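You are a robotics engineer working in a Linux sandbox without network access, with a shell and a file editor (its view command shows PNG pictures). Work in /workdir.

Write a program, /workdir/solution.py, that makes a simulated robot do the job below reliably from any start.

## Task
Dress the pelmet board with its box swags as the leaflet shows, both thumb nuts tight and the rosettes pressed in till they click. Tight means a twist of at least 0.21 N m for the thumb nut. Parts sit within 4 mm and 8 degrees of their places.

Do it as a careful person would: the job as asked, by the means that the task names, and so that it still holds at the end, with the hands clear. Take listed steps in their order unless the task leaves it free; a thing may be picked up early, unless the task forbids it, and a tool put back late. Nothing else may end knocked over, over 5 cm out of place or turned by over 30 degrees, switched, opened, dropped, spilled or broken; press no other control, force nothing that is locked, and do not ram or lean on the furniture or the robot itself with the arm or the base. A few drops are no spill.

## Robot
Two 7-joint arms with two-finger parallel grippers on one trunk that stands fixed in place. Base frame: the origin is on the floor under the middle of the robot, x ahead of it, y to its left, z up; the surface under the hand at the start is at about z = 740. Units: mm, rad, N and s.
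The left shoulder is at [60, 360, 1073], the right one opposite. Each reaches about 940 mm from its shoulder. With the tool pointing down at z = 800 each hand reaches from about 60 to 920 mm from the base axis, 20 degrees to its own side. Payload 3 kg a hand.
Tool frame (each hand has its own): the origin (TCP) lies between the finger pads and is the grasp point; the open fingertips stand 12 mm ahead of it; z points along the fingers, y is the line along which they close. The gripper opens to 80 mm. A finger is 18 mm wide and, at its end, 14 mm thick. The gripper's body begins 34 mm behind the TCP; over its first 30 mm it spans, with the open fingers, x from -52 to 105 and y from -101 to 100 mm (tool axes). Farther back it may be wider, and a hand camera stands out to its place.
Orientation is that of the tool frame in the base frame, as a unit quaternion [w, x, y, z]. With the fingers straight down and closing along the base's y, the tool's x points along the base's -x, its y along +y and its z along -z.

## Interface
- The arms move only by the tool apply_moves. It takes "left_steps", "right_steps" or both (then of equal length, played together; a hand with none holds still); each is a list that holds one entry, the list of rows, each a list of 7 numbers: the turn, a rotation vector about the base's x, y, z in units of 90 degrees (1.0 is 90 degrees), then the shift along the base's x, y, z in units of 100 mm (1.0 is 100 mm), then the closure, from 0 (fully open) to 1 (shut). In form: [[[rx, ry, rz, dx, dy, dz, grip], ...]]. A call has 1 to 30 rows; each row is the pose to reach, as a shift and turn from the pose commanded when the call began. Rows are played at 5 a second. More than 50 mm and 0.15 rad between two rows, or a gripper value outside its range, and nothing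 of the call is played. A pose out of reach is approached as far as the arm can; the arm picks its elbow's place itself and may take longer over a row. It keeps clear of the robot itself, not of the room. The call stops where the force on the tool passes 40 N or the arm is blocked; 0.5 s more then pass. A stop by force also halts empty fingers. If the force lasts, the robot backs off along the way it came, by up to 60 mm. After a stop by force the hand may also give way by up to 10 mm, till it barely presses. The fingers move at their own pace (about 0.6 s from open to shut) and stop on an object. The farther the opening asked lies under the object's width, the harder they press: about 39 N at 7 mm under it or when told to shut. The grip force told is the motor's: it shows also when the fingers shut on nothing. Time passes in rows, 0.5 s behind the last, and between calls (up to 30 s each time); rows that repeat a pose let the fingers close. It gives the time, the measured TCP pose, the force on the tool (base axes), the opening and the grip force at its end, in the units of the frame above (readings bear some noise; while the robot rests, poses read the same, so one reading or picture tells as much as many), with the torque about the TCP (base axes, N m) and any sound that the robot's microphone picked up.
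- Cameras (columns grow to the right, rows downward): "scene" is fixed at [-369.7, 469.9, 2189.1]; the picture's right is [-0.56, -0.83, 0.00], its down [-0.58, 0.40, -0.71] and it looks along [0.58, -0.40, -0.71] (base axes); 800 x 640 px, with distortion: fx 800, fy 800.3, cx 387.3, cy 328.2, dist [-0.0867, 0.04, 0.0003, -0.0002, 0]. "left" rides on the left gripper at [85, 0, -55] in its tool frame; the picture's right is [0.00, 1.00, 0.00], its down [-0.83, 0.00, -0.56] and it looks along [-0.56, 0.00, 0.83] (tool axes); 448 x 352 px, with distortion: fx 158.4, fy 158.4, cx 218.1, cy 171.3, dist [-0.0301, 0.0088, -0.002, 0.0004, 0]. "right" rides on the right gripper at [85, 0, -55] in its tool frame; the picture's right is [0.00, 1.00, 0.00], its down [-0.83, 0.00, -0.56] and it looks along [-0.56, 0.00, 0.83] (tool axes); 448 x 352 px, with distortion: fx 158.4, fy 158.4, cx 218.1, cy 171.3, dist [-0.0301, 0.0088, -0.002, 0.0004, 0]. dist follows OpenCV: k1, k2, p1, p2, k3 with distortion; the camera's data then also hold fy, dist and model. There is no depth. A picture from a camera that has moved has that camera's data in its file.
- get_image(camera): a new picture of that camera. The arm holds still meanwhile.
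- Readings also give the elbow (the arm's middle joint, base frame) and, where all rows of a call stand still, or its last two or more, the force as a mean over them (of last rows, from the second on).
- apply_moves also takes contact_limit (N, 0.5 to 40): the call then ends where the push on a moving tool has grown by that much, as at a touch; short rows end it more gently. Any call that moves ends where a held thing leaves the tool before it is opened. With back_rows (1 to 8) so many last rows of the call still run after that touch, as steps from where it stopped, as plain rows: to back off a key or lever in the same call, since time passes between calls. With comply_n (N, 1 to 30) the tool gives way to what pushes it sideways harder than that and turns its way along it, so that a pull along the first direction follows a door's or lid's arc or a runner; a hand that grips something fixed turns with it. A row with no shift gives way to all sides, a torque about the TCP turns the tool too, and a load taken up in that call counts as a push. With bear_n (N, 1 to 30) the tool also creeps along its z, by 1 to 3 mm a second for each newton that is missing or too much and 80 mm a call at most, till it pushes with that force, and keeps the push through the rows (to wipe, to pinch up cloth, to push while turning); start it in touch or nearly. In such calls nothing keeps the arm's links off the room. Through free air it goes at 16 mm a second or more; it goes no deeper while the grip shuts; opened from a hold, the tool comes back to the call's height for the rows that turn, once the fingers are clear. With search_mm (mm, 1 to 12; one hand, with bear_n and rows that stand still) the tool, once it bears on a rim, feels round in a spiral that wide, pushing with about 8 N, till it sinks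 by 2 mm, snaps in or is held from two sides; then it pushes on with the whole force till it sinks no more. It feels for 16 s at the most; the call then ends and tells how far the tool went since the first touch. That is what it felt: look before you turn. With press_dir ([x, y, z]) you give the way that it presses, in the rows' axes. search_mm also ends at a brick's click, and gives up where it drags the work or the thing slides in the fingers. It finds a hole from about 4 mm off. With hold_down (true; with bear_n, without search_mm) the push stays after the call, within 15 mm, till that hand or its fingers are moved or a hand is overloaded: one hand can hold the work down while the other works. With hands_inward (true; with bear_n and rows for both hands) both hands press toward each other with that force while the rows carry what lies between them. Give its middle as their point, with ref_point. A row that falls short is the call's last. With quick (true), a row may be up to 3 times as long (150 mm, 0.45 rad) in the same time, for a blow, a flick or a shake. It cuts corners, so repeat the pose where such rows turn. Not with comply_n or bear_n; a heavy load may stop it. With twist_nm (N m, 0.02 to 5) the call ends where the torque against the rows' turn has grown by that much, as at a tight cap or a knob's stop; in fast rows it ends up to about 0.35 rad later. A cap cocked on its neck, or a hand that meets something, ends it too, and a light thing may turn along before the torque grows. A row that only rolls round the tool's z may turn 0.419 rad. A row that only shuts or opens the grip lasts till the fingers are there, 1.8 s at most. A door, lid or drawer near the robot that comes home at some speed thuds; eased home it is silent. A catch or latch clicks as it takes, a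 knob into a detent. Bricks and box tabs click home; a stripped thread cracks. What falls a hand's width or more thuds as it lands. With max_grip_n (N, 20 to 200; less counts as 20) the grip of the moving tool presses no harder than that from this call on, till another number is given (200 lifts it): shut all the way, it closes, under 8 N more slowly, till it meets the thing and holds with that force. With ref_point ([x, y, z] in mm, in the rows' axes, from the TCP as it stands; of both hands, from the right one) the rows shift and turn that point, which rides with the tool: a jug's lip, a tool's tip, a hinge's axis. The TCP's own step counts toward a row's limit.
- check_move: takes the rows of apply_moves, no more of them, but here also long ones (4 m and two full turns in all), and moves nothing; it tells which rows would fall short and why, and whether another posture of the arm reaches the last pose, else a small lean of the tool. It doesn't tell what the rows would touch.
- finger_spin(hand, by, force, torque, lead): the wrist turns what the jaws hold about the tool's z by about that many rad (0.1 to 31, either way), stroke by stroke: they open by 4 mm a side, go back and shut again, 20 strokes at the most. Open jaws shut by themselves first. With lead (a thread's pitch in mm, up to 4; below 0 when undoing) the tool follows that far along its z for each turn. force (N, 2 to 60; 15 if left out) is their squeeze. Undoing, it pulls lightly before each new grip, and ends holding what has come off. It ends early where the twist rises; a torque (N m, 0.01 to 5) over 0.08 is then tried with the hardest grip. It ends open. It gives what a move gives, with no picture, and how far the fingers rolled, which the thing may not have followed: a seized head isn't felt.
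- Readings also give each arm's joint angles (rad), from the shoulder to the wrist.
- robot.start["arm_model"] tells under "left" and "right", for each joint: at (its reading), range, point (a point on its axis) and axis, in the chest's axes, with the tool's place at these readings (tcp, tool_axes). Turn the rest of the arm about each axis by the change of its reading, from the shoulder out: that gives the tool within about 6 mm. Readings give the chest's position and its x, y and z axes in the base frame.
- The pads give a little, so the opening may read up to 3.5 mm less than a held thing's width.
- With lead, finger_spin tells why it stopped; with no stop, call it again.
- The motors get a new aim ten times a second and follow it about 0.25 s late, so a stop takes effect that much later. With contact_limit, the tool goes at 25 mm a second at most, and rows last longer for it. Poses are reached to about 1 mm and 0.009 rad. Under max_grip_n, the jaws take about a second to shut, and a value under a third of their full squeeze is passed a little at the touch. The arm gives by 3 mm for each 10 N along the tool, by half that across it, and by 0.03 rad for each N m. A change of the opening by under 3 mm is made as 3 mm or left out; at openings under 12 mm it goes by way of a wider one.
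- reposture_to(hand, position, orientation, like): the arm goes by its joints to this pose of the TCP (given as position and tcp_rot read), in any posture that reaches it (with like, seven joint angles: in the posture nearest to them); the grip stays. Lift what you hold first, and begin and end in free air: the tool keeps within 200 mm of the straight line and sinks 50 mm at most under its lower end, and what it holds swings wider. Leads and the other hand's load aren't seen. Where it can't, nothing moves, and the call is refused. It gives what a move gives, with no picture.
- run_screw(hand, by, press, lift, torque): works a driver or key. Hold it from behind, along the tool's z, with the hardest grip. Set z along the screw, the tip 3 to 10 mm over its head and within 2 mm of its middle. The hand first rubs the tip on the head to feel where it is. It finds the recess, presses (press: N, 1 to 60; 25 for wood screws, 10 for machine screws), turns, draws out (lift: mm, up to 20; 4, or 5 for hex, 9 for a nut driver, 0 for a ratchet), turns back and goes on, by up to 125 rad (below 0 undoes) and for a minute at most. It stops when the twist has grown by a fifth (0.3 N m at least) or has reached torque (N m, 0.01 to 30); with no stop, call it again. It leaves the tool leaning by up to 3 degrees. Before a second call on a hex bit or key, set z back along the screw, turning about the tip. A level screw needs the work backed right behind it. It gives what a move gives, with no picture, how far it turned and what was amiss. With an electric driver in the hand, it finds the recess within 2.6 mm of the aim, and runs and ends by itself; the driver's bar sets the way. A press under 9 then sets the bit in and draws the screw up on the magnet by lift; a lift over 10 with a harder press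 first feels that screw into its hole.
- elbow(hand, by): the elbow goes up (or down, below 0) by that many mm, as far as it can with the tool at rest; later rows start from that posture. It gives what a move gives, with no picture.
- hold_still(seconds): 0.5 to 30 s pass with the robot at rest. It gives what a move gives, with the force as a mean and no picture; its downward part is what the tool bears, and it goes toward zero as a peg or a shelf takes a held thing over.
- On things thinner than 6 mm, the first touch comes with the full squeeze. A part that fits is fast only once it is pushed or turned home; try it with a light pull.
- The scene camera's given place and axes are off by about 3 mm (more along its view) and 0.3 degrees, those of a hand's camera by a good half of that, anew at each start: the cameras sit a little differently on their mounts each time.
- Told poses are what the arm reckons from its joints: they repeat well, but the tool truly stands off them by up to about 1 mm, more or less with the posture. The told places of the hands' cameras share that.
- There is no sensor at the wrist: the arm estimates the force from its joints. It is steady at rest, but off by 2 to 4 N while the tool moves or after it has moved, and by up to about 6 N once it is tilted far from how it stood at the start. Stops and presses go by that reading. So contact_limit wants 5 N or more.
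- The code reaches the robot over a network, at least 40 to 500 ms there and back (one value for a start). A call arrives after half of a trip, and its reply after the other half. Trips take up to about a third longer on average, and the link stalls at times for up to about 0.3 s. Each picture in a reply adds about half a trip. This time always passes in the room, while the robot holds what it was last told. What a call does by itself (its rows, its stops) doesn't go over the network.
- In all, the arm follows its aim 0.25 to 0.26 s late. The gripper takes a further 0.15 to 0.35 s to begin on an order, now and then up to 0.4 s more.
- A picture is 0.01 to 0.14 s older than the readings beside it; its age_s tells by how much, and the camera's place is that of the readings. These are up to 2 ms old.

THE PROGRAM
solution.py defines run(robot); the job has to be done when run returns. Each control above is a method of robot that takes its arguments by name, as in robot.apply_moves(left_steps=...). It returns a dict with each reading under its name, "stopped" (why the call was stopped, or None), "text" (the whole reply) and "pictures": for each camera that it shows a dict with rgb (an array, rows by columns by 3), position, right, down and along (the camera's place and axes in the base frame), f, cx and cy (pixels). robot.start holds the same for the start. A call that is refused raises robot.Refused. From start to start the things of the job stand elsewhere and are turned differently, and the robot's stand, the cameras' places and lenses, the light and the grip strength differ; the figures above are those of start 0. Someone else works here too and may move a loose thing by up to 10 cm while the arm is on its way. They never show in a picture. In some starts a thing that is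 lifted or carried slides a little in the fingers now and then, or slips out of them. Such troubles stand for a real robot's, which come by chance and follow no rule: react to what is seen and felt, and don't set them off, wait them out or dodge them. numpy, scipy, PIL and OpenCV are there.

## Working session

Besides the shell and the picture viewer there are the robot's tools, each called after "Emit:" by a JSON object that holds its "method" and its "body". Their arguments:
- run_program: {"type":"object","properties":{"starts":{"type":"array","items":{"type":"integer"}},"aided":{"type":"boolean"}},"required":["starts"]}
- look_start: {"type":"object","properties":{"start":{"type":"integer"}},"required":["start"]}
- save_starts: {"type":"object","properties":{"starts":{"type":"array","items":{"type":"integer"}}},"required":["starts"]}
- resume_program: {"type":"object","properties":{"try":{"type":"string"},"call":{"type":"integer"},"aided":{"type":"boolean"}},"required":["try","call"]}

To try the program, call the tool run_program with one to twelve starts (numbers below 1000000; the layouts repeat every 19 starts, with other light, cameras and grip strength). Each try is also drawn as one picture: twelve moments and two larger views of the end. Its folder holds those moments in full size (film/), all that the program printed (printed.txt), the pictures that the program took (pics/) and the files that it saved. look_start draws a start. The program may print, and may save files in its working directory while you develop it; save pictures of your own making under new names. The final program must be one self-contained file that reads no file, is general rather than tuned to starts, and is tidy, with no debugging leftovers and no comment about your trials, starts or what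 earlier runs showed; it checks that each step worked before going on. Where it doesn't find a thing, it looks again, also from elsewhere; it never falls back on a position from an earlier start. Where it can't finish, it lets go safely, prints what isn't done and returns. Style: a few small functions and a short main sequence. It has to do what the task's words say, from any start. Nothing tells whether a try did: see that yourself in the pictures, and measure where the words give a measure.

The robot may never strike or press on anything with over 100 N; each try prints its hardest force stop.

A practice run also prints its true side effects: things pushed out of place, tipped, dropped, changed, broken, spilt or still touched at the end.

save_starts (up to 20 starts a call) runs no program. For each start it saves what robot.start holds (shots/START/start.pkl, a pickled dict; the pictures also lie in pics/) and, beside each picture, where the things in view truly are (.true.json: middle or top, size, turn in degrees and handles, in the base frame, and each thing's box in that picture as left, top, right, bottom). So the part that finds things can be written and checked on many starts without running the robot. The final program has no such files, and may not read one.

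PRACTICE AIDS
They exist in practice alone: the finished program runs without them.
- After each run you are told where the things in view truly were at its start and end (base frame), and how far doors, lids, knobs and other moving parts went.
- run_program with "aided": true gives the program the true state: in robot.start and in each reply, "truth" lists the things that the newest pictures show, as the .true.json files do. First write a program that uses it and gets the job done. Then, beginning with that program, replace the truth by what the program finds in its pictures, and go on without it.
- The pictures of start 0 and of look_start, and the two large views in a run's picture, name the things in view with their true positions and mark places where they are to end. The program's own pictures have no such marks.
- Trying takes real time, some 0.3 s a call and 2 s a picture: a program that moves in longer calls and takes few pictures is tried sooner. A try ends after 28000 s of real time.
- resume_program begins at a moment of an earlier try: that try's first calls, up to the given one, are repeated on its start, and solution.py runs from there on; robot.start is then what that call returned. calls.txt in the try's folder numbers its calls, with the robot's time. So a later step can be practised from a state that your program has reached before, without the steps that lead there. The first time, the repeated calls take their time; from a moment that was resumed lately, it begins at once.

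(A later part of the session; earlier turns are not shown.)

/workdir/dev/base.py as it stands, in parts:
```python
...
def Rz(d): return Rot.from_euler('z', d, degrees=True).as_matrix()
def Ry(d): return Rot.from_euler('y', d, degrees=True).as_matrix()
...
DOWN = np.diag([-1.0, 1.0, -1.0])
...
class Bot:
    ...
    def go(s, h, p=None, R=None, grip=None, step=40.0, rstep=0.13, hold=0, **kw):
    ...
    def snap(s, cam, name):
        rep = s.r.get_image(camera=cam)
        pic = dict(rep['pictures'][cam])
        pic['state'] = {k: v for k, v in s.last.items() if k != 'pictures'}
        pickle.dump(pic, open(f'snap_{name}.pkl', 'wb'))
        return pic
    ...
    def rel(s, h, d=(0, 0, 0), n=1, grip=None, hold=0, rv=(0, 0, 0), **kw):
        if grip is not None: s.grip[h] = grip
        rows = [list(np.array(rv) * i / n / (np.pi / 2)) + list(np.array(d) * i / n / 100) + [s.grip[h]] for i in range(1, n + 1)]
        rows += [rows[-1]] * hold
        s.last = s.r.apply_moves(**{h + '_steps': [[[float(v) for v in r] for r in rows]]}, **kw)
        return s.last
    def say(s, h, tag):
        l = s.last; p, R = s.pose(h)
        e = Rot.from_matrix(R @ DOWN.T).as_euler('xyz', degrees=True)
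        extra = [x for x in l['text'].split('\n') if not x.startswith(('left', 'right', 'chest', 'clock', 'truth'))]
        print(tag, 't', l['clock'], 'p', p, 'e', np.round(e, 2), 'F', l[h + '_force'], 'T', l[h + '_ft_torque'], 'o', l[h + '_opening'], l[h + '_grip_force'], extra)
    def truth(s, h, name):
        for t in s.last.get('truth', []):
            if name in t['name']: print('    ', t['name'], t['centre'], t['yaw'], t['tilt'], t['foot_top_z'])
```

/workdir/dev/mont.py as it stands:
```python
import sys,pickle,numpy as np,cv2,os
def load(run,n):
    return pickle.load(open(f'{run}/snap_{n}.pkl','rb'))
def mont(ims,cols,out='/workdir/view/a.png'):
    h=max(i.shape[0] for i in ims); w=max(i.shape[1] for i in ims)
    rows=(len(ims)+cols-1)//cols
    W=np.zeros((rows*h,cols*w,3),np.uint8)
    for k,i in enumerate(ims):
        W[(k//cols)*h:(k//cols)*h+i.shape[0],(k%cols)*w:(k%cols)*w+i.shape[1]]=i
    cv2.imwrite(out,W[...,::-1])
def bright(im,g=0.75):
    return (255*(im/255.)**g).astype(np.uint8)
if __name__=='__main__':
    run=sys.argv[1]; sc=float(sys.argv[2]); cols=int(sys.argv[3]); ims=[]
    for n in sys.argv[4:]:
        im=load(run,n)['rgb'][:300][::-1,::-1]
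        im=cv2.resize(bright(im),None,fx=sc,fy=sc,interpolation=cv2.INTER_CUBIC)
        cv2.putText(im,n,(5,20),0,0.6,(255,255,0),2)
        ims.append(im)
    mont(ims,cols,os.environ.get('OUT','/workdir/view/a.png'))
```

View /workdir/view/a.png

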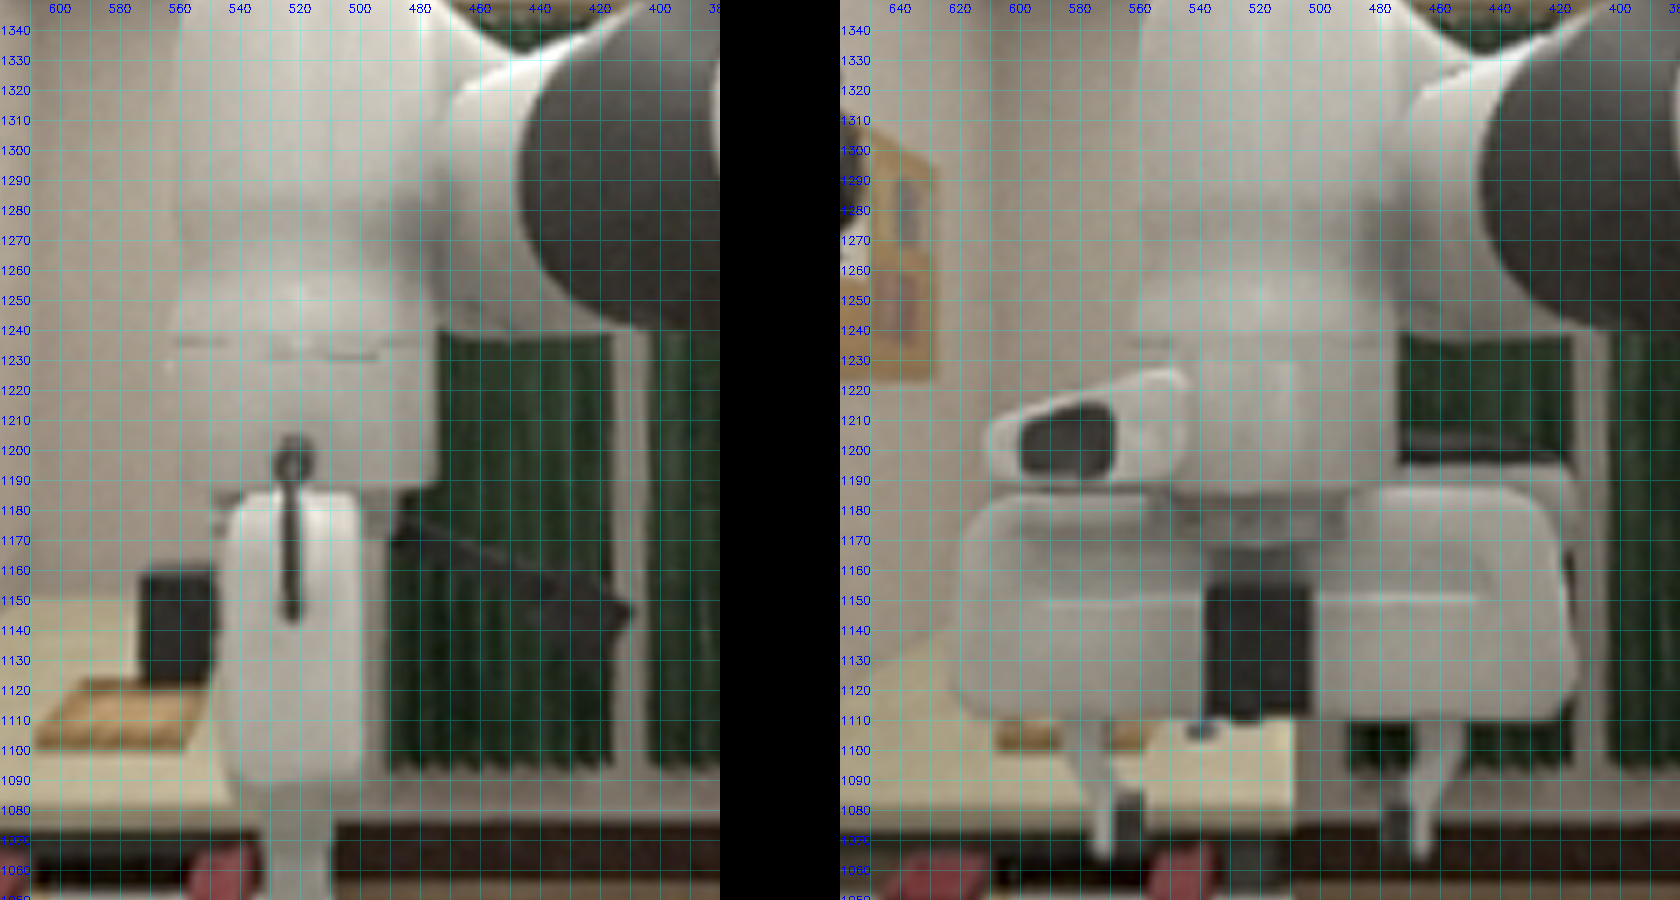

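View /workdir/view/b.png

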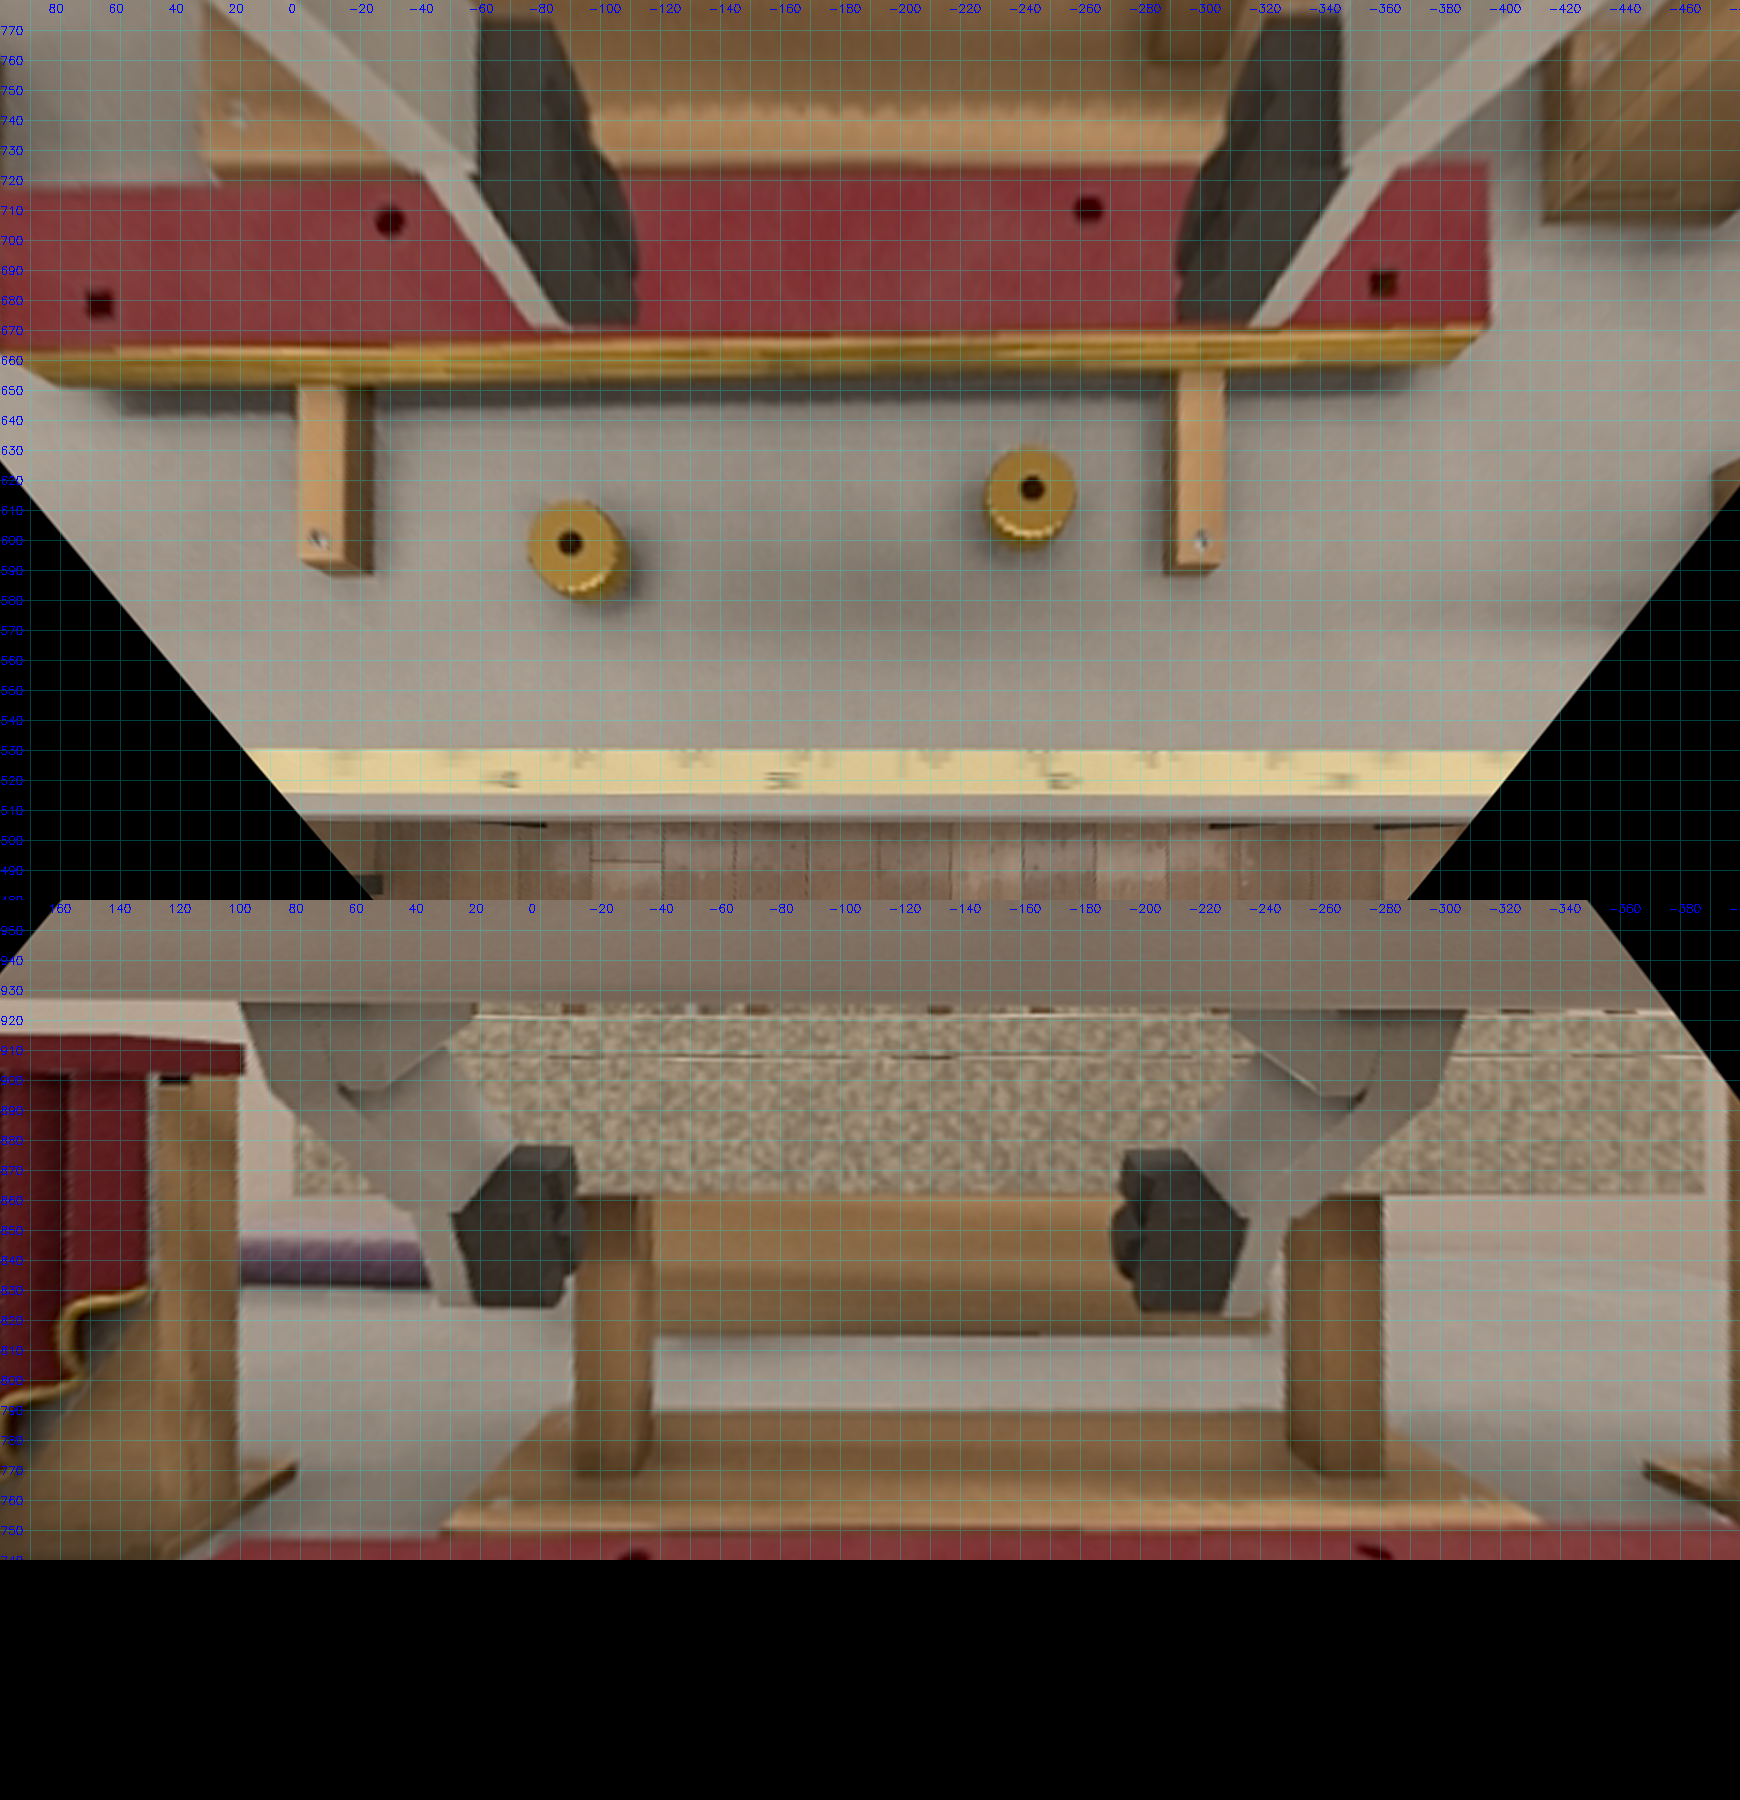

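```bash
cd /workdir
cat > dev/e5.py <<'EOF'
def run(robot):
    b = Bot(robot); h = 'right'; RR = Rz(90) @ DOWN
    for (x, y), tag in (((598, -89), 'n1'), ((617, -241), 'n2')):
        b.go(h, [560, y, 950], DOWN)
        b.go(h, [x, y, 800], DOWN, contact_limit=15) if 0 else b.go(h, [x, y, 800], DOWN)
        b.snap(h, tag + '_over'); b.truth(h, 'nut')
        b.go(h, [x, y, 755], DOWN, grip=0.35, contact_limit=8); b.say(h, 'down')
        b.rel(h, grip=1); b.say(h, 'shut'); b.snap(h, tag + '_shut')
        b.go(h, [540, y, 765], DOWN); b.say(h, 'moved')
        b.rel(h, [0, 0, -13], n=3, contact_limit=6); b.say(h, 'set')
        b.rel(h, grip=0.4); b.rel(h, [0, 0, 60], n=2)
    T = Ry(-25) @ DOWN
    b.go(h, [600, -147, 830], T, grip=0)
    b.go(h, [668, -147, 790], T); b.snap(h, 'drag0'); b.truth(h, 'strip')
    b.rel(h, [0, 0, -20], n=5, contact_limit=6); b.say(h, 'touch')
    b.rel(h, [-40, 0, 0], n=8, bear_n=8, press_dir=[0, 0, -1]); b.say(h, 'drag'); b.snap(h, 'drag1'); b.truth(h, 'strip')
    b.rel(h, [-40, 0, 0], n=8, bear_n=8, press_dir=[0, 0, -1]); b.say(h, 'drag'); b.snap(h, 'drag2'); b.truth(h, 'strip')
    b.rel(h, [0, 0, 40], n=4); b.snap(h, 'drag3'); b.truth(h, 'strip')
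EOF
cat dev/base.py dev/e5.py > solution.py
```

```text
(no output)
```

Emit:
{"method": "run_program", "body": {"starts": [9], "aided": true}}

```text
start 9: the program ran to its end; ended at 39 s after 30 calls; force stops 1, the hardest at 40 N; side effects: none; picture: runs/008_start9/film.png
truly, at the start (base frame, mm): sample swag middle [587.0, 235.0, 815.0], turned -90.0 degrees; sample swag middle [587.0, -535.0, 815.0], turned -90.0 degrees; pleated tail middle [733.0, 160.0, 832.0], turned -90.0 degrees; pleated tail middle [733.0, -460.0, 832.0], turned -90.0 degrees; fabric bell middle [732.0, 260.0, 858.0], turned -90.0 degrees; cover strip middle [685.0, -147.0, 756.0], turned -89.0 degrees; thumb nut middle [598.0, -89.0, 747.0], turned -63.0 degrees; gold rosette middle [761.0, -554.0, 814.0], turned -90.0 degrees; thumb nut middle [617.0, -241.0, 747.0], turned -79.0 degrees; gold rosette middle [761.0, -626.0, 814.0], turned -90.0 degrees
truly, at the end (base frame, mm): sample swag middle [587.0, 235.0, 815.0], turned -90.0 degrees; sample swag middle [587.0, -535.0, 815.0], turned -90.0 degrees; pleated tail middle [733.0, 160.0, 832.0], turned -90.0 degrees; pleated tail middle [733.0, -460.0, 832.0], turned -90.0 degrees; fabric bell middle [732.0, 260.0, 858.0], turned -90.0 degrees; cover strip middle [672.0, -146.0, 756.0], turned -88.0 degrees; thumb nut middle [540.0, -88.0, 747.0], turned -69.0 degrees; thumb nut middle [540.0, -240.0, 747.0], turned -79.0 degrees
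umb nut [617.0, -241.0, 747.0] -79.0 0 [740.0, 755.0]
down t 7.2 p [597.7 -88.4 755. ] e [-0.11  0.11 -0.  ] F [-0.5, -1.6, 0.5] T [0.08, 0.0, -0.04] o 51.9 0.1 ['head pan, tilt: [-0.01, 0.744]']
shut t 9.0 p [597.6 -88.5 755. ] e [ 0.23 -0.34 -0.  ] F [-1.4, -0.3, 0.1] T [-0.08, -0.18, -0.1] o 27.3 33.0 ['head pan, tilt: [-0.01, 0.744]']
moved t 11.0 p [540.2 -87.8 764.5] e [-0.11 -0.   -0.11] F [-1.4, -0.3, 0.4] T [0.27, -0.06, -0.1] o 27.3 33.0 ['head pan, tilt: [-0.01, 0.744]']
set t 12.5 p [540.  -88.1 754.9] e [-0.11 -0.   -0.11] F [-0.6, -2.8, 0.4] T [0.28, 0.05, -0.04] o 27.3 33.1 ['head pan, tilt: [-0.01, 0.744]', "stopped in row 3 (right hand): the force on the tool changed by as much as was asked; the commanded pose now lies on the row's line, as far along as the tool got"]
     thumb nut [540.0, -88.0, 747.0] -69.0 0 [740.0, 755.0]
     thumb nut [617.0, -241.0, 747.0] -79.0 0 [740.0, 755.0]
down t 21.1 p [ 616.9 -241.1  754.2] e [-0.11  0.12  0.46] F [-0.2, 0.6, 0.2] T [-0.15, -0.01, -0.02] o 52.4 0.1 ['head pan, tilt: [-0.01, 0.744]']
shut t 22.9 p [ 617.  -241.6  754.3] e [ 0.34 -0.    0.34] F [-0.3, -0.3, -1.2] T [-0.11, -0.01, -0.04] o 28.6 33.2 ['head pan, tilt: [-0.01, 0.744]']
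moved t 24.1 p [ 539.2 -239.9  764.9] e [-0.11 -0.23 -0.11] F [0.0, -0.6, 1.5] T [0.15, 0.03, -0.09] o 28.6 33.2 ['head pan, tilt: [-0.01, 0.744]']
set t 25.3 p [ 540.6 -240.3  754.1] e [ 0.   -0.23 -0.23] F [-1.9, -0.9, 4.3] T [-0.01, 0.01, 0.0] o 28.6 32.8 ['head pan, tilt: [-0.01, 0.744]']
     cover strip [685.0, -147.0, 756.0] -89.0 0 [750.0, 762.0]
touch t 32.7 p [ 667.9 -147.1  776.4] e [ -0.03 -24.96   0.12] F [-1.8, -1.7, 1.1] T [0.15, -0.33, -0.05] o 79.6 0.1 ['head pan, tilt: [-0.01, 0.744]', 'stops so far: 1, the hardest at 40 N', 'stopped in row 5 (right hand): the force on the tool passed its limit at 40 N (the readings are from after the stop); the commanded pose is now the measured one']
drag t 34.9 p [ 628.3 -147.   768.1] e [ -0.03 -24.96   0.12] F [-1.6, -0.1, 0.2] T [0.04, -0.18, -0.18] o 79.6 0.1 ['head pan, tilt: [-0.01, 0.744]', 'stops so far: 1, the hardest at 40 N']
     cover strip [672.0, -146.0, 756.0] -88.0 0 [750.0, 762.0]
drag t 37.5 p [ 591.6 -146.8  754.5] e [ -0.15 -25.65   0.15] F [5.4, -3.3, 10.7] T [0.14, -0.22, -0.15] o 79.6 0.1 ['head pan, tilt: [-0.01, 0.744]', 'stops so far: 1, the hardest at 40 N']
     cover strip [672.0, -146.0, 756.0] -88.0 0 [750.0, 762.0]
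     cover strip [672.0, -146.0, 756.0] -88.0 0 [750.0, 762.0]
```

```bash
cd /workdir; R=$(ls -d runs/*|tail -1); echo $R; head -12 $R/printed.txt; tail -1 $R/calls.txt; python3 dev/mont.py $R 1.33 3 n1_over n1_shut drag0 drag1 drag2 drag3
```

```text
runs/008_start9
     thumb nut [598.0, -89.0, 747.0] -63.0 0 [740.0, 755.0]
     thumb nut [617.0, -241.0, 747.0] -79.0 0 [740.0, 755.0]
down t 7.2 p [597.7 -88.4 755. ] e [-0.11  0.11 -0.  ] F [-0.5, -1.6, 0.5] T [0.08, 0.0, -0.04] o 51.9 0.1 ['head pan, tilt: [-0.01, 0.744]']
shut t 9.0 p [597.6 -88.5 755. ] e [ 0.23 -0.34 -0.  ] F [-1.4, -0.3, 0.1] T [-0.08, -0.18, -0.1] o 27.3 33.0 ['head pan, tilt: [-0.01, 0.744]']
moved t 11.0 p [540.2 -87.8 764.5] e [-0.11 -0.   -0.11] F [-1.4, -0.3, 0.4] T [0.27, -0.06, -0.1] o 27.3 33.0 ['head pan, tilt: [-0.01, 0.744]']
set t 12.5 p [540.  -88.1 754.9] e [-0.11 -0.   -0.11] F [-0.6, -2.8, 0.4] T [0.28, 0.05, -0.04] o 27.3 33.1 ['head pan, tilt: [-0.01, 0.744]', "stopped in row 3 (right hand): the force on the tool changed by as much as was asked; the commanded pose now lies on the row's line, as far along as the tool got"]
     thumb nut [540.0, -88.0, 747.0] -69.0 0 [740.0, 755.0]
     thumb nut [617.0, -241.0, 747.0] -79.0 0 [740.0, 755.0]
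down t 21.1 p [ 616.9 -241.1  754.2] e [-0.11  0.12  0.46] F [-0.2, 0.6, 0.2] T [-0.15, -0.01, -0.02] o 52.4 0.1 ['head pan, tilt: [-0.01, 0.744]']
shut t 22.9 p [ 617.  -241.6  754.3] e [ 0.34 -0.    0.34] F [-0.3, -0.3, -1.2] T [-0.11, -0.01, -0.04] o 28.6 33.2 ['head pan, tilt: [-0.01, 0.744]']
moved t 24.1 p [ 539.2 -239.9  764.9] e [-0.11 -0.23 -0.11] F [0.0, -0.6, 1.5] T [0.15, 0.03, -0.09] o 28.6 33.2 ['head pan, tilt: [-0.01, 0.744]']
set t 25.3 p [ 540.6 -240.3  754.1] e [ 0.   -0.23 -0.23] F [-1.9, -0.9, 4.3] T [-0.01, 0.01, 0.0] o 28.6 32.8 ['head pan, tilt: [-0.01, 0.744]']
30 39.3 s get_image
```

View /workdir/view/a.png

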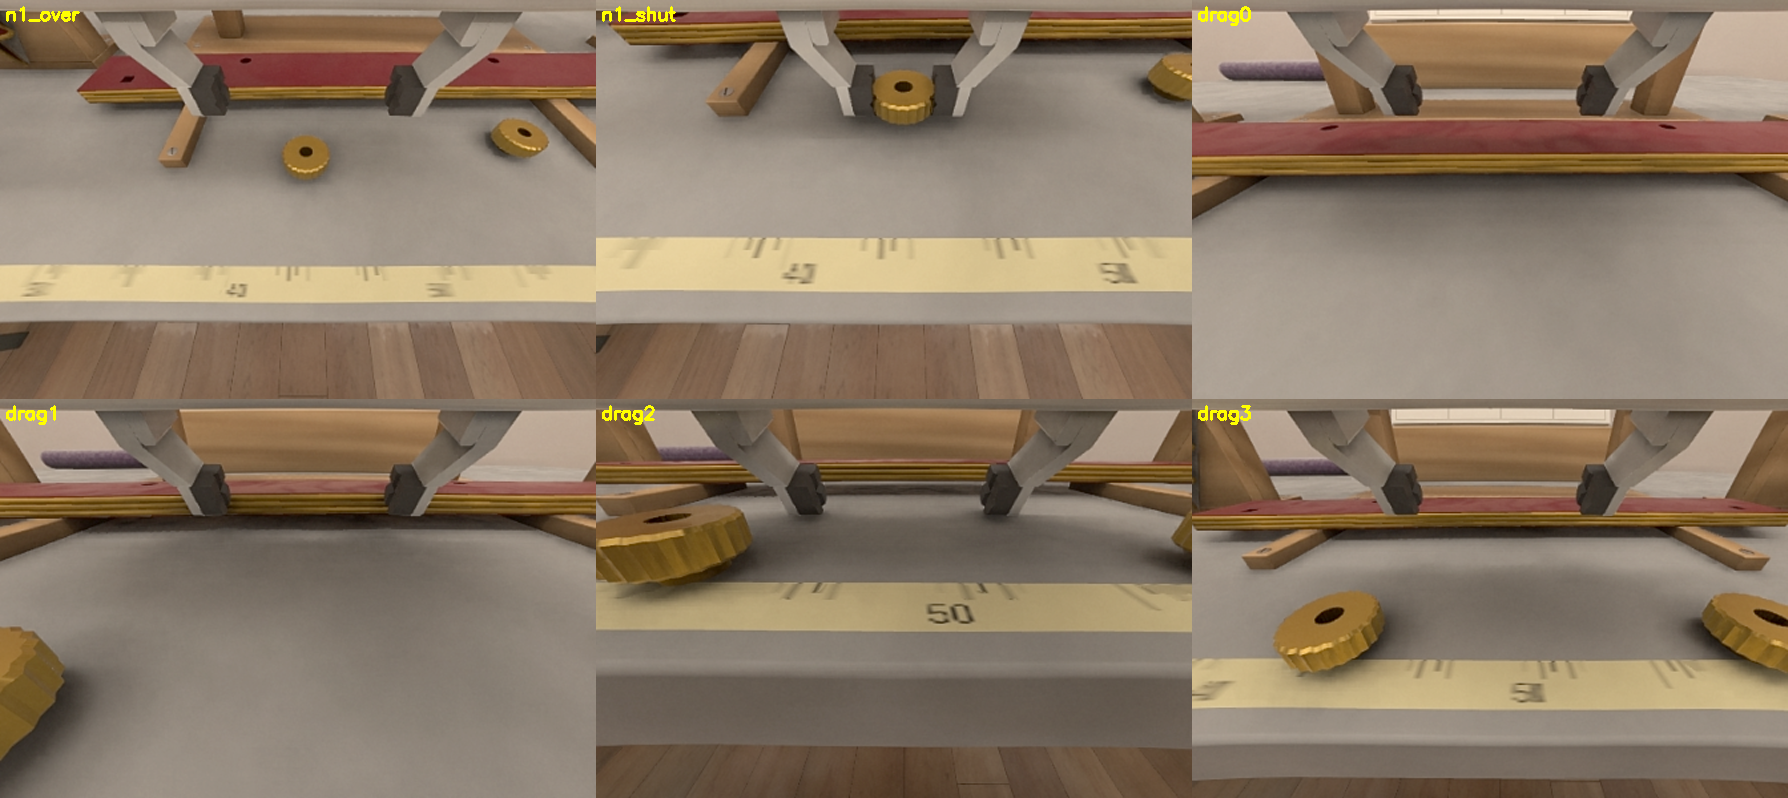

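```bash
cd /workdir; sed -n 18,24p runs/008_start9/calls.txt; sed -i "s/if not x.startswith(('left', 'right', 'chest', 'clock', 'truth'))/if not x.startswith(('left', 'right', 'chest', 'clock', 'truth', 'head', 'stops so'))/; s/extra = \[x for x/extra = [x[:150] for x/" dev/base.py; sed -i '1a np.set_printoptions(suppress=True)' dev/base.py; cat > dev/e5.py <<'EOF'
def run(robot):
    b = Bot(robot); h = 'right'
    x = 685
    for pitch, force, grip in ((25, 3, 0), (25, 8, 0), (25, 15, 0), (10, 6, 0)):
        T = Ry(-pitch) @ DOWN
        b.go(h, [x - 2, -147, 785], T, grip=grip); 
        b.rel(h, [0, 0, -15], n=15, contact_limit=5); b.say(h, 'touch')
        b.rel(h, hold=3, bear_n=force, press_dir=[0, 0, -1]); b.say(h, 'bear')
        b.rel(h, [-15, 0, 0], n=8, bear_n=force, press_dir=[0, 0, -1]); b.say(h, 'drag')
        b.rel(h, [0, 0, 12], n=2); b.snap(h, 'drag'); b.last = robot.hold_still(seconds=0.5); b.truth(h, 'strip')
        x = [t for t in b.last['truth'] if 'strip' in t['name']][0]['centre'][0]
EOF
cat dev/base.py dev/e5.py > solution.py
```

```text
18 25.3 s apply_moves
19 27.4 s apply_moves
20 28.4 s apply_moves
21 29.9 s apply_moves
22 30.9 s apply_moves
23 31.1 s get_image
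24 32.7 s apply_moves
```

Emit:
{"method": "resume_program", "body": {"try": "runs/008_start9", "call": 21, "aided": true}}

```text
start 9: the program ran to its end; ended at 71 s after 28 calls; force stops 0; side effects: none; picture: runs/009_start9/film.png
truly, at the start (base frame, mm): sample swag middle [587.0, 235.0, 815.0], turned -90.0 degrees; sample swag middle [587.0, -535.0, 815.0], turned -90.0 degrees; pleated tail middle [733.0, 160.0, 832.0], turned -90.0 degrees; pleated tail middle [733.0, -460.0, 832.0], turned -90.0 degrees; fabric bell middle [732.0, 260.0, 858.0], turned -90.0 degrees; cover strip middle [685.0, -147.0, 756.0], turned -89.0 degrees; thumb nut middle [598.0, -89.0, 747.0], turned -63.0 degrees; gold rosette middle [761.0, -554.0, 814.0], turned -90.0 degrees; thumb nut middle [617.0, -241.0, 747.0], turned -79.0 degrees; gold rosette middle [761.0, -626.0, 814.0], turned -90.0 degrees
truly, at the end (base frame, mm): sample swag middle [587.0, 235.0, 815.0], turned -90.0 degrees; sample swag middle [587.0, -535.0, 815.0], turned -90.0 degrees; pleated tail middle [733.0, 160.0, 832.0], turned -90.0 degrees; pleated tail middle [733.0, -460.0, 832.0], turned -90.0 degrees; fabric bell middle [732.0, 260.0, 858.0], turned -90.0 degrees; cover strip middle [675.0, -147.0, 756.0], turned -89.0 degrees; thumb nut middle [540.0, -88.0, 747.0], turned -69.0 degrees; gold rosette middle [761.0, -554.0, 814.0], turned -90.0 degrees; thumb nut middle [540.0, -240.0, 747.0], turned -79.0 degrees; pelmet leaflet middle [1069.0, -150.0, 973.0], turned -90.0 degrees
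touch t 33.9 p [ 683.4 -146.6  776.6] e [  0.12 -25.07  -0.03] F [0.5, -0.4, 1.8] T [0.03, 0.21, 0.03] o 79.6 0.0 ["stopped in row 11 (right hand): the force on the tool changed by as much as was asked; the commanded pose now lies on the row's line, as far along as "]
bear t 35.3 p [ 682.2 -146.8  776.4] e [  0.   -25.07   0.  ] F [0.5, -0.9, 1.7] T [0.17, 0.13, -0.07] o 79.6 0.0 []
drag t 37.6 p [ 667.9 -146.8  776.3] e [ -0.03 -25.07   0.12] F [-0.1, -1.5, 2.0] T [0.3, -0.06, 0.02] o 79.6 0.1 []
     cover strip [682.0, -147.0, 756.0] -89.0 0 [750.0, 762.0]
touch t 43.8 p [ 680.2 -146.8  776.3] e [  0.   -24.96   0.  ] F [-0.4, -0.8, 1.0] T [0.12, 0.01, 0.09] o 79.6 0.1 ["stopped in row 12 (right hand): the force on the tool changed by as much as was asked; the commanded pose now lies on the row's line, as far along as "]
bear t 45.3 p [ 680.7 -146.6  776.2] e [  0.   -25.18   0.  ] F [-2.5, -1.8, 8.9] T [0.0, 0.08, 0.08] o 79.6 0.3 []
drag t 47.5 p [ 665.9 -146.6  776.3] e [ -0.06 -25.29   0.25] F [2.3, -2.4, 6.2] T [0.09, 0.16, 0.03] o 79.6 0.1 []
     cover strip [679.0, -147.0, 756.0] -89.0 0 [750.0, 762.0]
touch t 54.3 p [ 678.  -147.   776.3] e [  0.   -24.96   0.  ] F [0.6, -0.5, 1.0] T [0.15, 0.08, -0.1] o 79.6 0.0 ["stopped in row 13 (right hand): the force on the tool changed by as much as was asked; the commanded pose now lies on the row's line, as far along as "]
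bear t 55.7 p [ 678.3 -146.6  776.2] e [  0.   -25.29   0.  ] F [-2.0, -2.6, 15.2] T [0.05, 0.12, -0.03] o 79.6 0.4 []
drag t 58.0 p [ 665.1 -146.5  776.4] e [ -0.03 -25.65   0.12] F [6.7, -2.1, 14.4] T [0.15, 0.08, 0.02] o 79.6 0.1 []
     cover strip [677.0, -147.0, 756.0] -89.0 0 [750.0, 762.0]
touch t 64.7 p [ 675.6 -146.9  775.4] e [-0.46 -9.98  0.04] F [0.3, -1.5, 1.8] T [0.36, 0.08, -0.06] o 79.6 0.1 ["stopped in row 12 (right hand): the force on the tool changed by as much as was asked; the commanded pose now lies on the row's line, as far along as "]
bear t 66.1 p [ 675.9 -146.7  775. ] e [-0.13 -9.98  0.13] F [-0.7, -2.0, 6.5] T [0.36, 0.23, 0.06] o 79.4 0.1 []
drag t 68.3 p [ 661.6 -146.9  775.1] e [ -0.1  -10.21  -0.22] F [2.5, -0.1, 5.6] T [0.19, 0.06, -0.33] o 79.4 0.0 []
     cover strip [675.0, -147.0, 756.0] -89.0 0 [750.0, 762.0]
```

```bash
cd /workdir
python3 - <<'EOF'
s=open('dev/e3.py').read()
hang=s[:s.index('def run')].replace("b.snap(h, tag + '_over')","pass")
open('dev/e6.py','w').write(hang+'''
def swag(b, h, R, y0, y1):
    b.go(h, [591, y0, 1000], R, grip=0)
    b.go(h, [591, y0, 930], R); b.snap(h, h + '_s_over')
    b.rel(h, grip=0.35)
    b.go(h, [591, y0, 885], R); b.rel(h, grip=1)
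    b.rel(h, [0, 0, 18], n=3); b.go(h, [585, y0, 1030], R); b.go(h, [640, y1, 1030], R)
    b.go(h, [690, y1, 965], R); b.snap(h, h + '_s_front')
    b.go(h, [731, y1, 958], R, contact_limit=8)
    b.rel(h, [0, 0, -22], n=11, contact_limit=8); b.say(h, 'sunk')
    b.rel(h, grip=0.48); b.rel(h, [0, 0, 45], n=3); b.rel(h, grip=0); b.snap(h, h + '_s_clear')

def run(robot):
    b = Bot(robot); h = 'right'; RR = Rz(90) @ DOWN; RL = Rz(-90) @ DOWN
    T = Ry(-35) @ DOWN
    b.go(h, [640, -147, 800], T, grip=0); b.snap(h, 'hook0')
    b.go(h, [714, -147, 782], T, step=10, contact_limit=6); b.say(h, 'over')
    b.go(h, [720, -147, 770], T, step=2, contact_limit=6); b.say(h, 'behind'); b.snap(h, 'hook1')
    b.rel(h, [-88, 0, 0], n=18, contact_limit=10); b.say(h, 'drawn'); b.snap(h, 'hook2')
    b.rel(h, [4, 0, 0]); b.rel(h, [0, 0, 30], n=2); b.truth(h, 'strip')
    b.go(h, [590, -150, 1000], DOWN); b.snap(h, 'hook3')
    swag(b, 'right', RR, -555, -284)
    b.go('right', [600, -460, 1050], RR)
    swag(b, 'left', RL, 255, -16)
    h = 'left'
    b.go(h, [650, 260, 1030], RL)
    b.go(h, [650, 260, 1030], Ry(-25) @ Rz(-175) @ DOWN)
    hang(b, 'left', Ry(-25) @ Rz(180) @ DOWN, [738, 260, 922], [729, -150, 941], 58, 'be'); b.truth(h, 'bell')
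    b.go(h, [650, 160, 1030], RL)
    hang(b, 'left', RL, [733, 160, 921], [724, 52, 940], 50, 'lt'); b.truth(h, 'tail')
    b.go(h, [550, 300, 1100], RL)
    hang(b, 'right', RR, [733, -460, 921], [724, -352, 940], 50, 'rt'); b.truth(h, 'tail')
    h = 'right'
    b.go(h, [585, -209, 1000], RR); b.snap(h, 'st_high')
    b.go(h, [585, -209, 810], RR, step=20); b.snap(h, 'st_mid'); b.say(h, 'strip'); b.truth(h, 'strip')
''')
EOF
cat dev/base.py dev/e6.py > solution.py
```

```text
(no output)
```

Emit:
{"method": "resume_program", "body": {"try": "runs/008_start9", "call": 21, "aided": true}}

```text
start 9: the program ran to its end; ended at 183 s after 114 calls; force stops 0; side effects: none; picture: runs/010_start9/film.png
truly, at the start (base frame, mm): sample swag middle [587.0, 235.0, 815.0], turned -90.0 degrees; sample swag middle [587.0, -535.0, 815.0], turned -90.0 degrees; pleated tail middle [733.0, 160.0, 832.0], turned -90.0 degrees; pleated tail middle [733.0, -460.0, 832.0], turned -90.0 degrees; fabric bell middle [732.0, 260.0, 858.0], turned -90.0 degrees; cover strip middle [685.0, -147.0, 756.0], turned -89.0 degrees; thumb nut middle [598.0, -89.0, 747.0], turned -63.0 degrees; gold rosette middle [761.0, -554.0, 814.0], turned -90.0 degrees; thumb nut middle [617.0, -241.0, 747.0], turned -79.0 degrees; gold rosette middle [761.0, -626.0, 814.0], turned -90.0 degrees
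truly, at the end (base frame, mm): sample swag middle [727.0, -35.0, 870.0], turned -90.0 degrees; sample swag middle [727.0, -264.0, 870.0], turned -90.0 degrees; pleated tail middle [724.0, 52.0, 851.0], turned -90.0 degrees; fabric bell middle [723.0, -150.0, 877.0], turned -90.0 degrees; cover strip middle [611.0, -147.0, 756.0], turned -90.0 degrees; thumb nut middle [540.0, -88.0, 747.0], turned -69.0 degrees; gold rosette middle [761.0, -554.0, 814.0], turned -90.0 degrees; thumb nut middle [540.0, -240.0, 747.0], turned -79.0 degrees; gold rosette middle [761.0, -626.0, 814.0], turned -90.0 degrees
l [723.0, -150.0, 877.0] -90.0 1 [818.0, 937.0]
down t 135.2 p [733.4 159.7 920.8] e [  0.16   0.32 -90.  ] F [0.5, -1.3, -0.4] T [0.11, 0.09, 0.2] o 66.0 0.0 []
shut t 137.0 p [733.3 159.6 921. ] e [  0.16   0.32 -90.  ] F [0.5, -1.2, -0.5] T [0.07, 0.09, 0.22] o 49.3 33.0 []
lift t 138.3 p [733.5 159.6 938.9] e [  0.16   0.32 -90.  ] F [-0.1, -0.5, -1.2] T [0.13, 0.07, -0.15] o 49.3 32.9 []
out t 139.5 p [677.4 160.6 951.4] e [  0.08  -0.24 -90.  ] F [0.2, -0.7, -0.6] T [0.21, -0.07, -0.1] o 49.3 33.0 []
front t 142.8 p [684.   51.6 963.2] e [  0.16  -0.32 -89.84] F [0.0, -0.6, -1.3] T [0.06, 0.02, 0.07] o 49.3 32.9 []
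above t 145.3 p [723.8  52.6 958.2] e [ -0.     0.16 -90.49] F [0.3, -1.1, -1.7] T [0.05, -0.05, 0.06] o 49.3 33.0 []
sunk t 147.7 p [723.8  52.2 940. ] e [  0.24   0.24 -90.4 ] F [-0.3, -0.2, 4.1] T [0.1, 0.11, 0.16] o 49.3 32.8 []
open t 149.6 p [723.8  52.2 939.9] e [  0.08   0.24 -90.4 ] F [0.9, -0.2, -0.2] T [-0.03, 0.14, 0.13] o 58.3 0.0 []
     pleated tail [724.0, 52.0, 851.0] -90.0 1 [766.0, 937.0]
     pleated tail [733.0, -460.0, 832.0] -90.0 0 [747.0, 918.0]
down t 161.7 p [ 733.3 -460.5  921. ] e [-0.    0.16 89.92] F [0.4, 1.1, 0.5] T [0.05, 0.13, -0.06] o 65.8 0.0 []
shut t 163.4 p [ 732.9 -460.4  920.7] e [ 0.    0.16 90.16] F [0.5, 1.2, 1.7] T [0.03, 0.09, -0.02] o 49.3 33.2 []
lift t 164.7 p [ 732.8 -460.2  938.7] e [ 0.08  0.08 90.16] F [-1.4, -1.7, -2.1] T [0.18, -0.13, -0.2] o 49.3 32.8 []
out t 166.0 p [ 678.  -460.6  950.9] e [-0.08 -0.41 90.16] F [-0.4, 0.5, 0.2] T [-0.07, -0.1, -0.09] o 49.3 33.6 []
front t 169.5 p [ 684.1 -352.1  964.1] e [-0.16  0.   90.16] F [0.5, -1.0, 0.3] T [0.23, 0.16, -0.08] o 49.3 33.0 []
above t 171.9 p [ 723.8 -352.4  957.9] e [-0.16  0.   90.16] F [-2.0, -0.5, -1.2] T [0.05, -0.19, -0.12] o 49.3 33.1 []
sunk t 174.2 p [ 723.5 -352.   947.8] e [-0.32  0.16 90.16] F [-1.7, -1.6, 0.3] T [0.15, -0.07, -0.07] o 49.3 32.7 ["stopped in row 7 (right hand): the force on the tool changed by as much as was asked; the commanded pose now lies on the row's line, as far along as t"]
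open t 175.9 p [ 724.7 -352.   947.8] e [ 0.24  0.08 89.84] F [-1.3, -0.1, -0.7] T [-0.13, -0.12, -0.12] o 58.3 0.1 []
     pleated tail [724.0, 52.0, 851.0] -90.0 1 [766.0, 937.0]
     pleated tail [724.0, -352.0, 851.0] -89.0 1 [766.0, 937.0]
strip t 183.2 p [ 586.1 -209.3  809.3] e [-0.08 -0.24 90.41] F [-0.1, 0.2, -0.2] T [-0.01, -0.02, 0.15] o 80.1 0.1 []
     cover strip [611.0, -147.0, 756.0] -90.0 0 [750.0, 762.0]
```

```bash
cd /workdir; R=$(ls -d runs/*|tail -1); echo $R; head -7 $R/printed.txt; tail -1 $R/calls.txt; python3 dev/mont.py $R 1.33 3 hook0 hook1 hook2 hook3 st_high st_mid
```

```text
runs/010_start9
over t 34.8 p [ 713.6 -147.7  782. ] e [ -0.08 -34.91   0.27] F [-2.5, 0.3, 0.7] T [-0.06, -0.18, -0.16] o 79.6 0.0 []
behind t 36.9 p [ 720.2 -146.5  770.3] e [  0.09 -34.91   0.09] F [0.7, -2.6, -1.1] T [0.26, -0.05, 0.07] o 79.6 0.0 []
drawn t 41.0 p [ 646.2 -146.4  769.5] e [  0.09 -34.91   0.09] F [1.0, -0.7, -0.6] T [0.1, 0.18, 0.04] o 79.6 0.0 ["stopped in row 17 (right hand): the force on the tool changed by as much as was asked; the commanded pose now lies on the row's line, as far along as "]
     cover strip [611.0, -147.0, 756.0] -90.0 0 [750.0, 762.0]
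sunk t 65.2 p [ 730.8 -283.4  939.6] e [-0.08 -0.08 89.84] F [-1.5, -0.6, 4.5] T [-0.17, 0.26, 0.11] o 33.7 33.0 []
sunk t 91.7 p [730.8 -15.4 940.1] e [ -0.08   0.08 -89.84] F [2.1, -1.1, -0.9] T [0.22, 0.2, 0.1] o 33.7 32.4 ["stopped in row 11 (left hand): the force on the tool changed by as much as was asked; the commanded pose now lies on the row's line, as far along as t"]
down t 106.9 p [737.7 260.2 922.2] e [   0.15   25.07 -179.85] F [0.2, -0.2, -1.6] T [-0.12, 0.14, 0.07] o 73.7 0.1 []
135 183.4 s get_image
```

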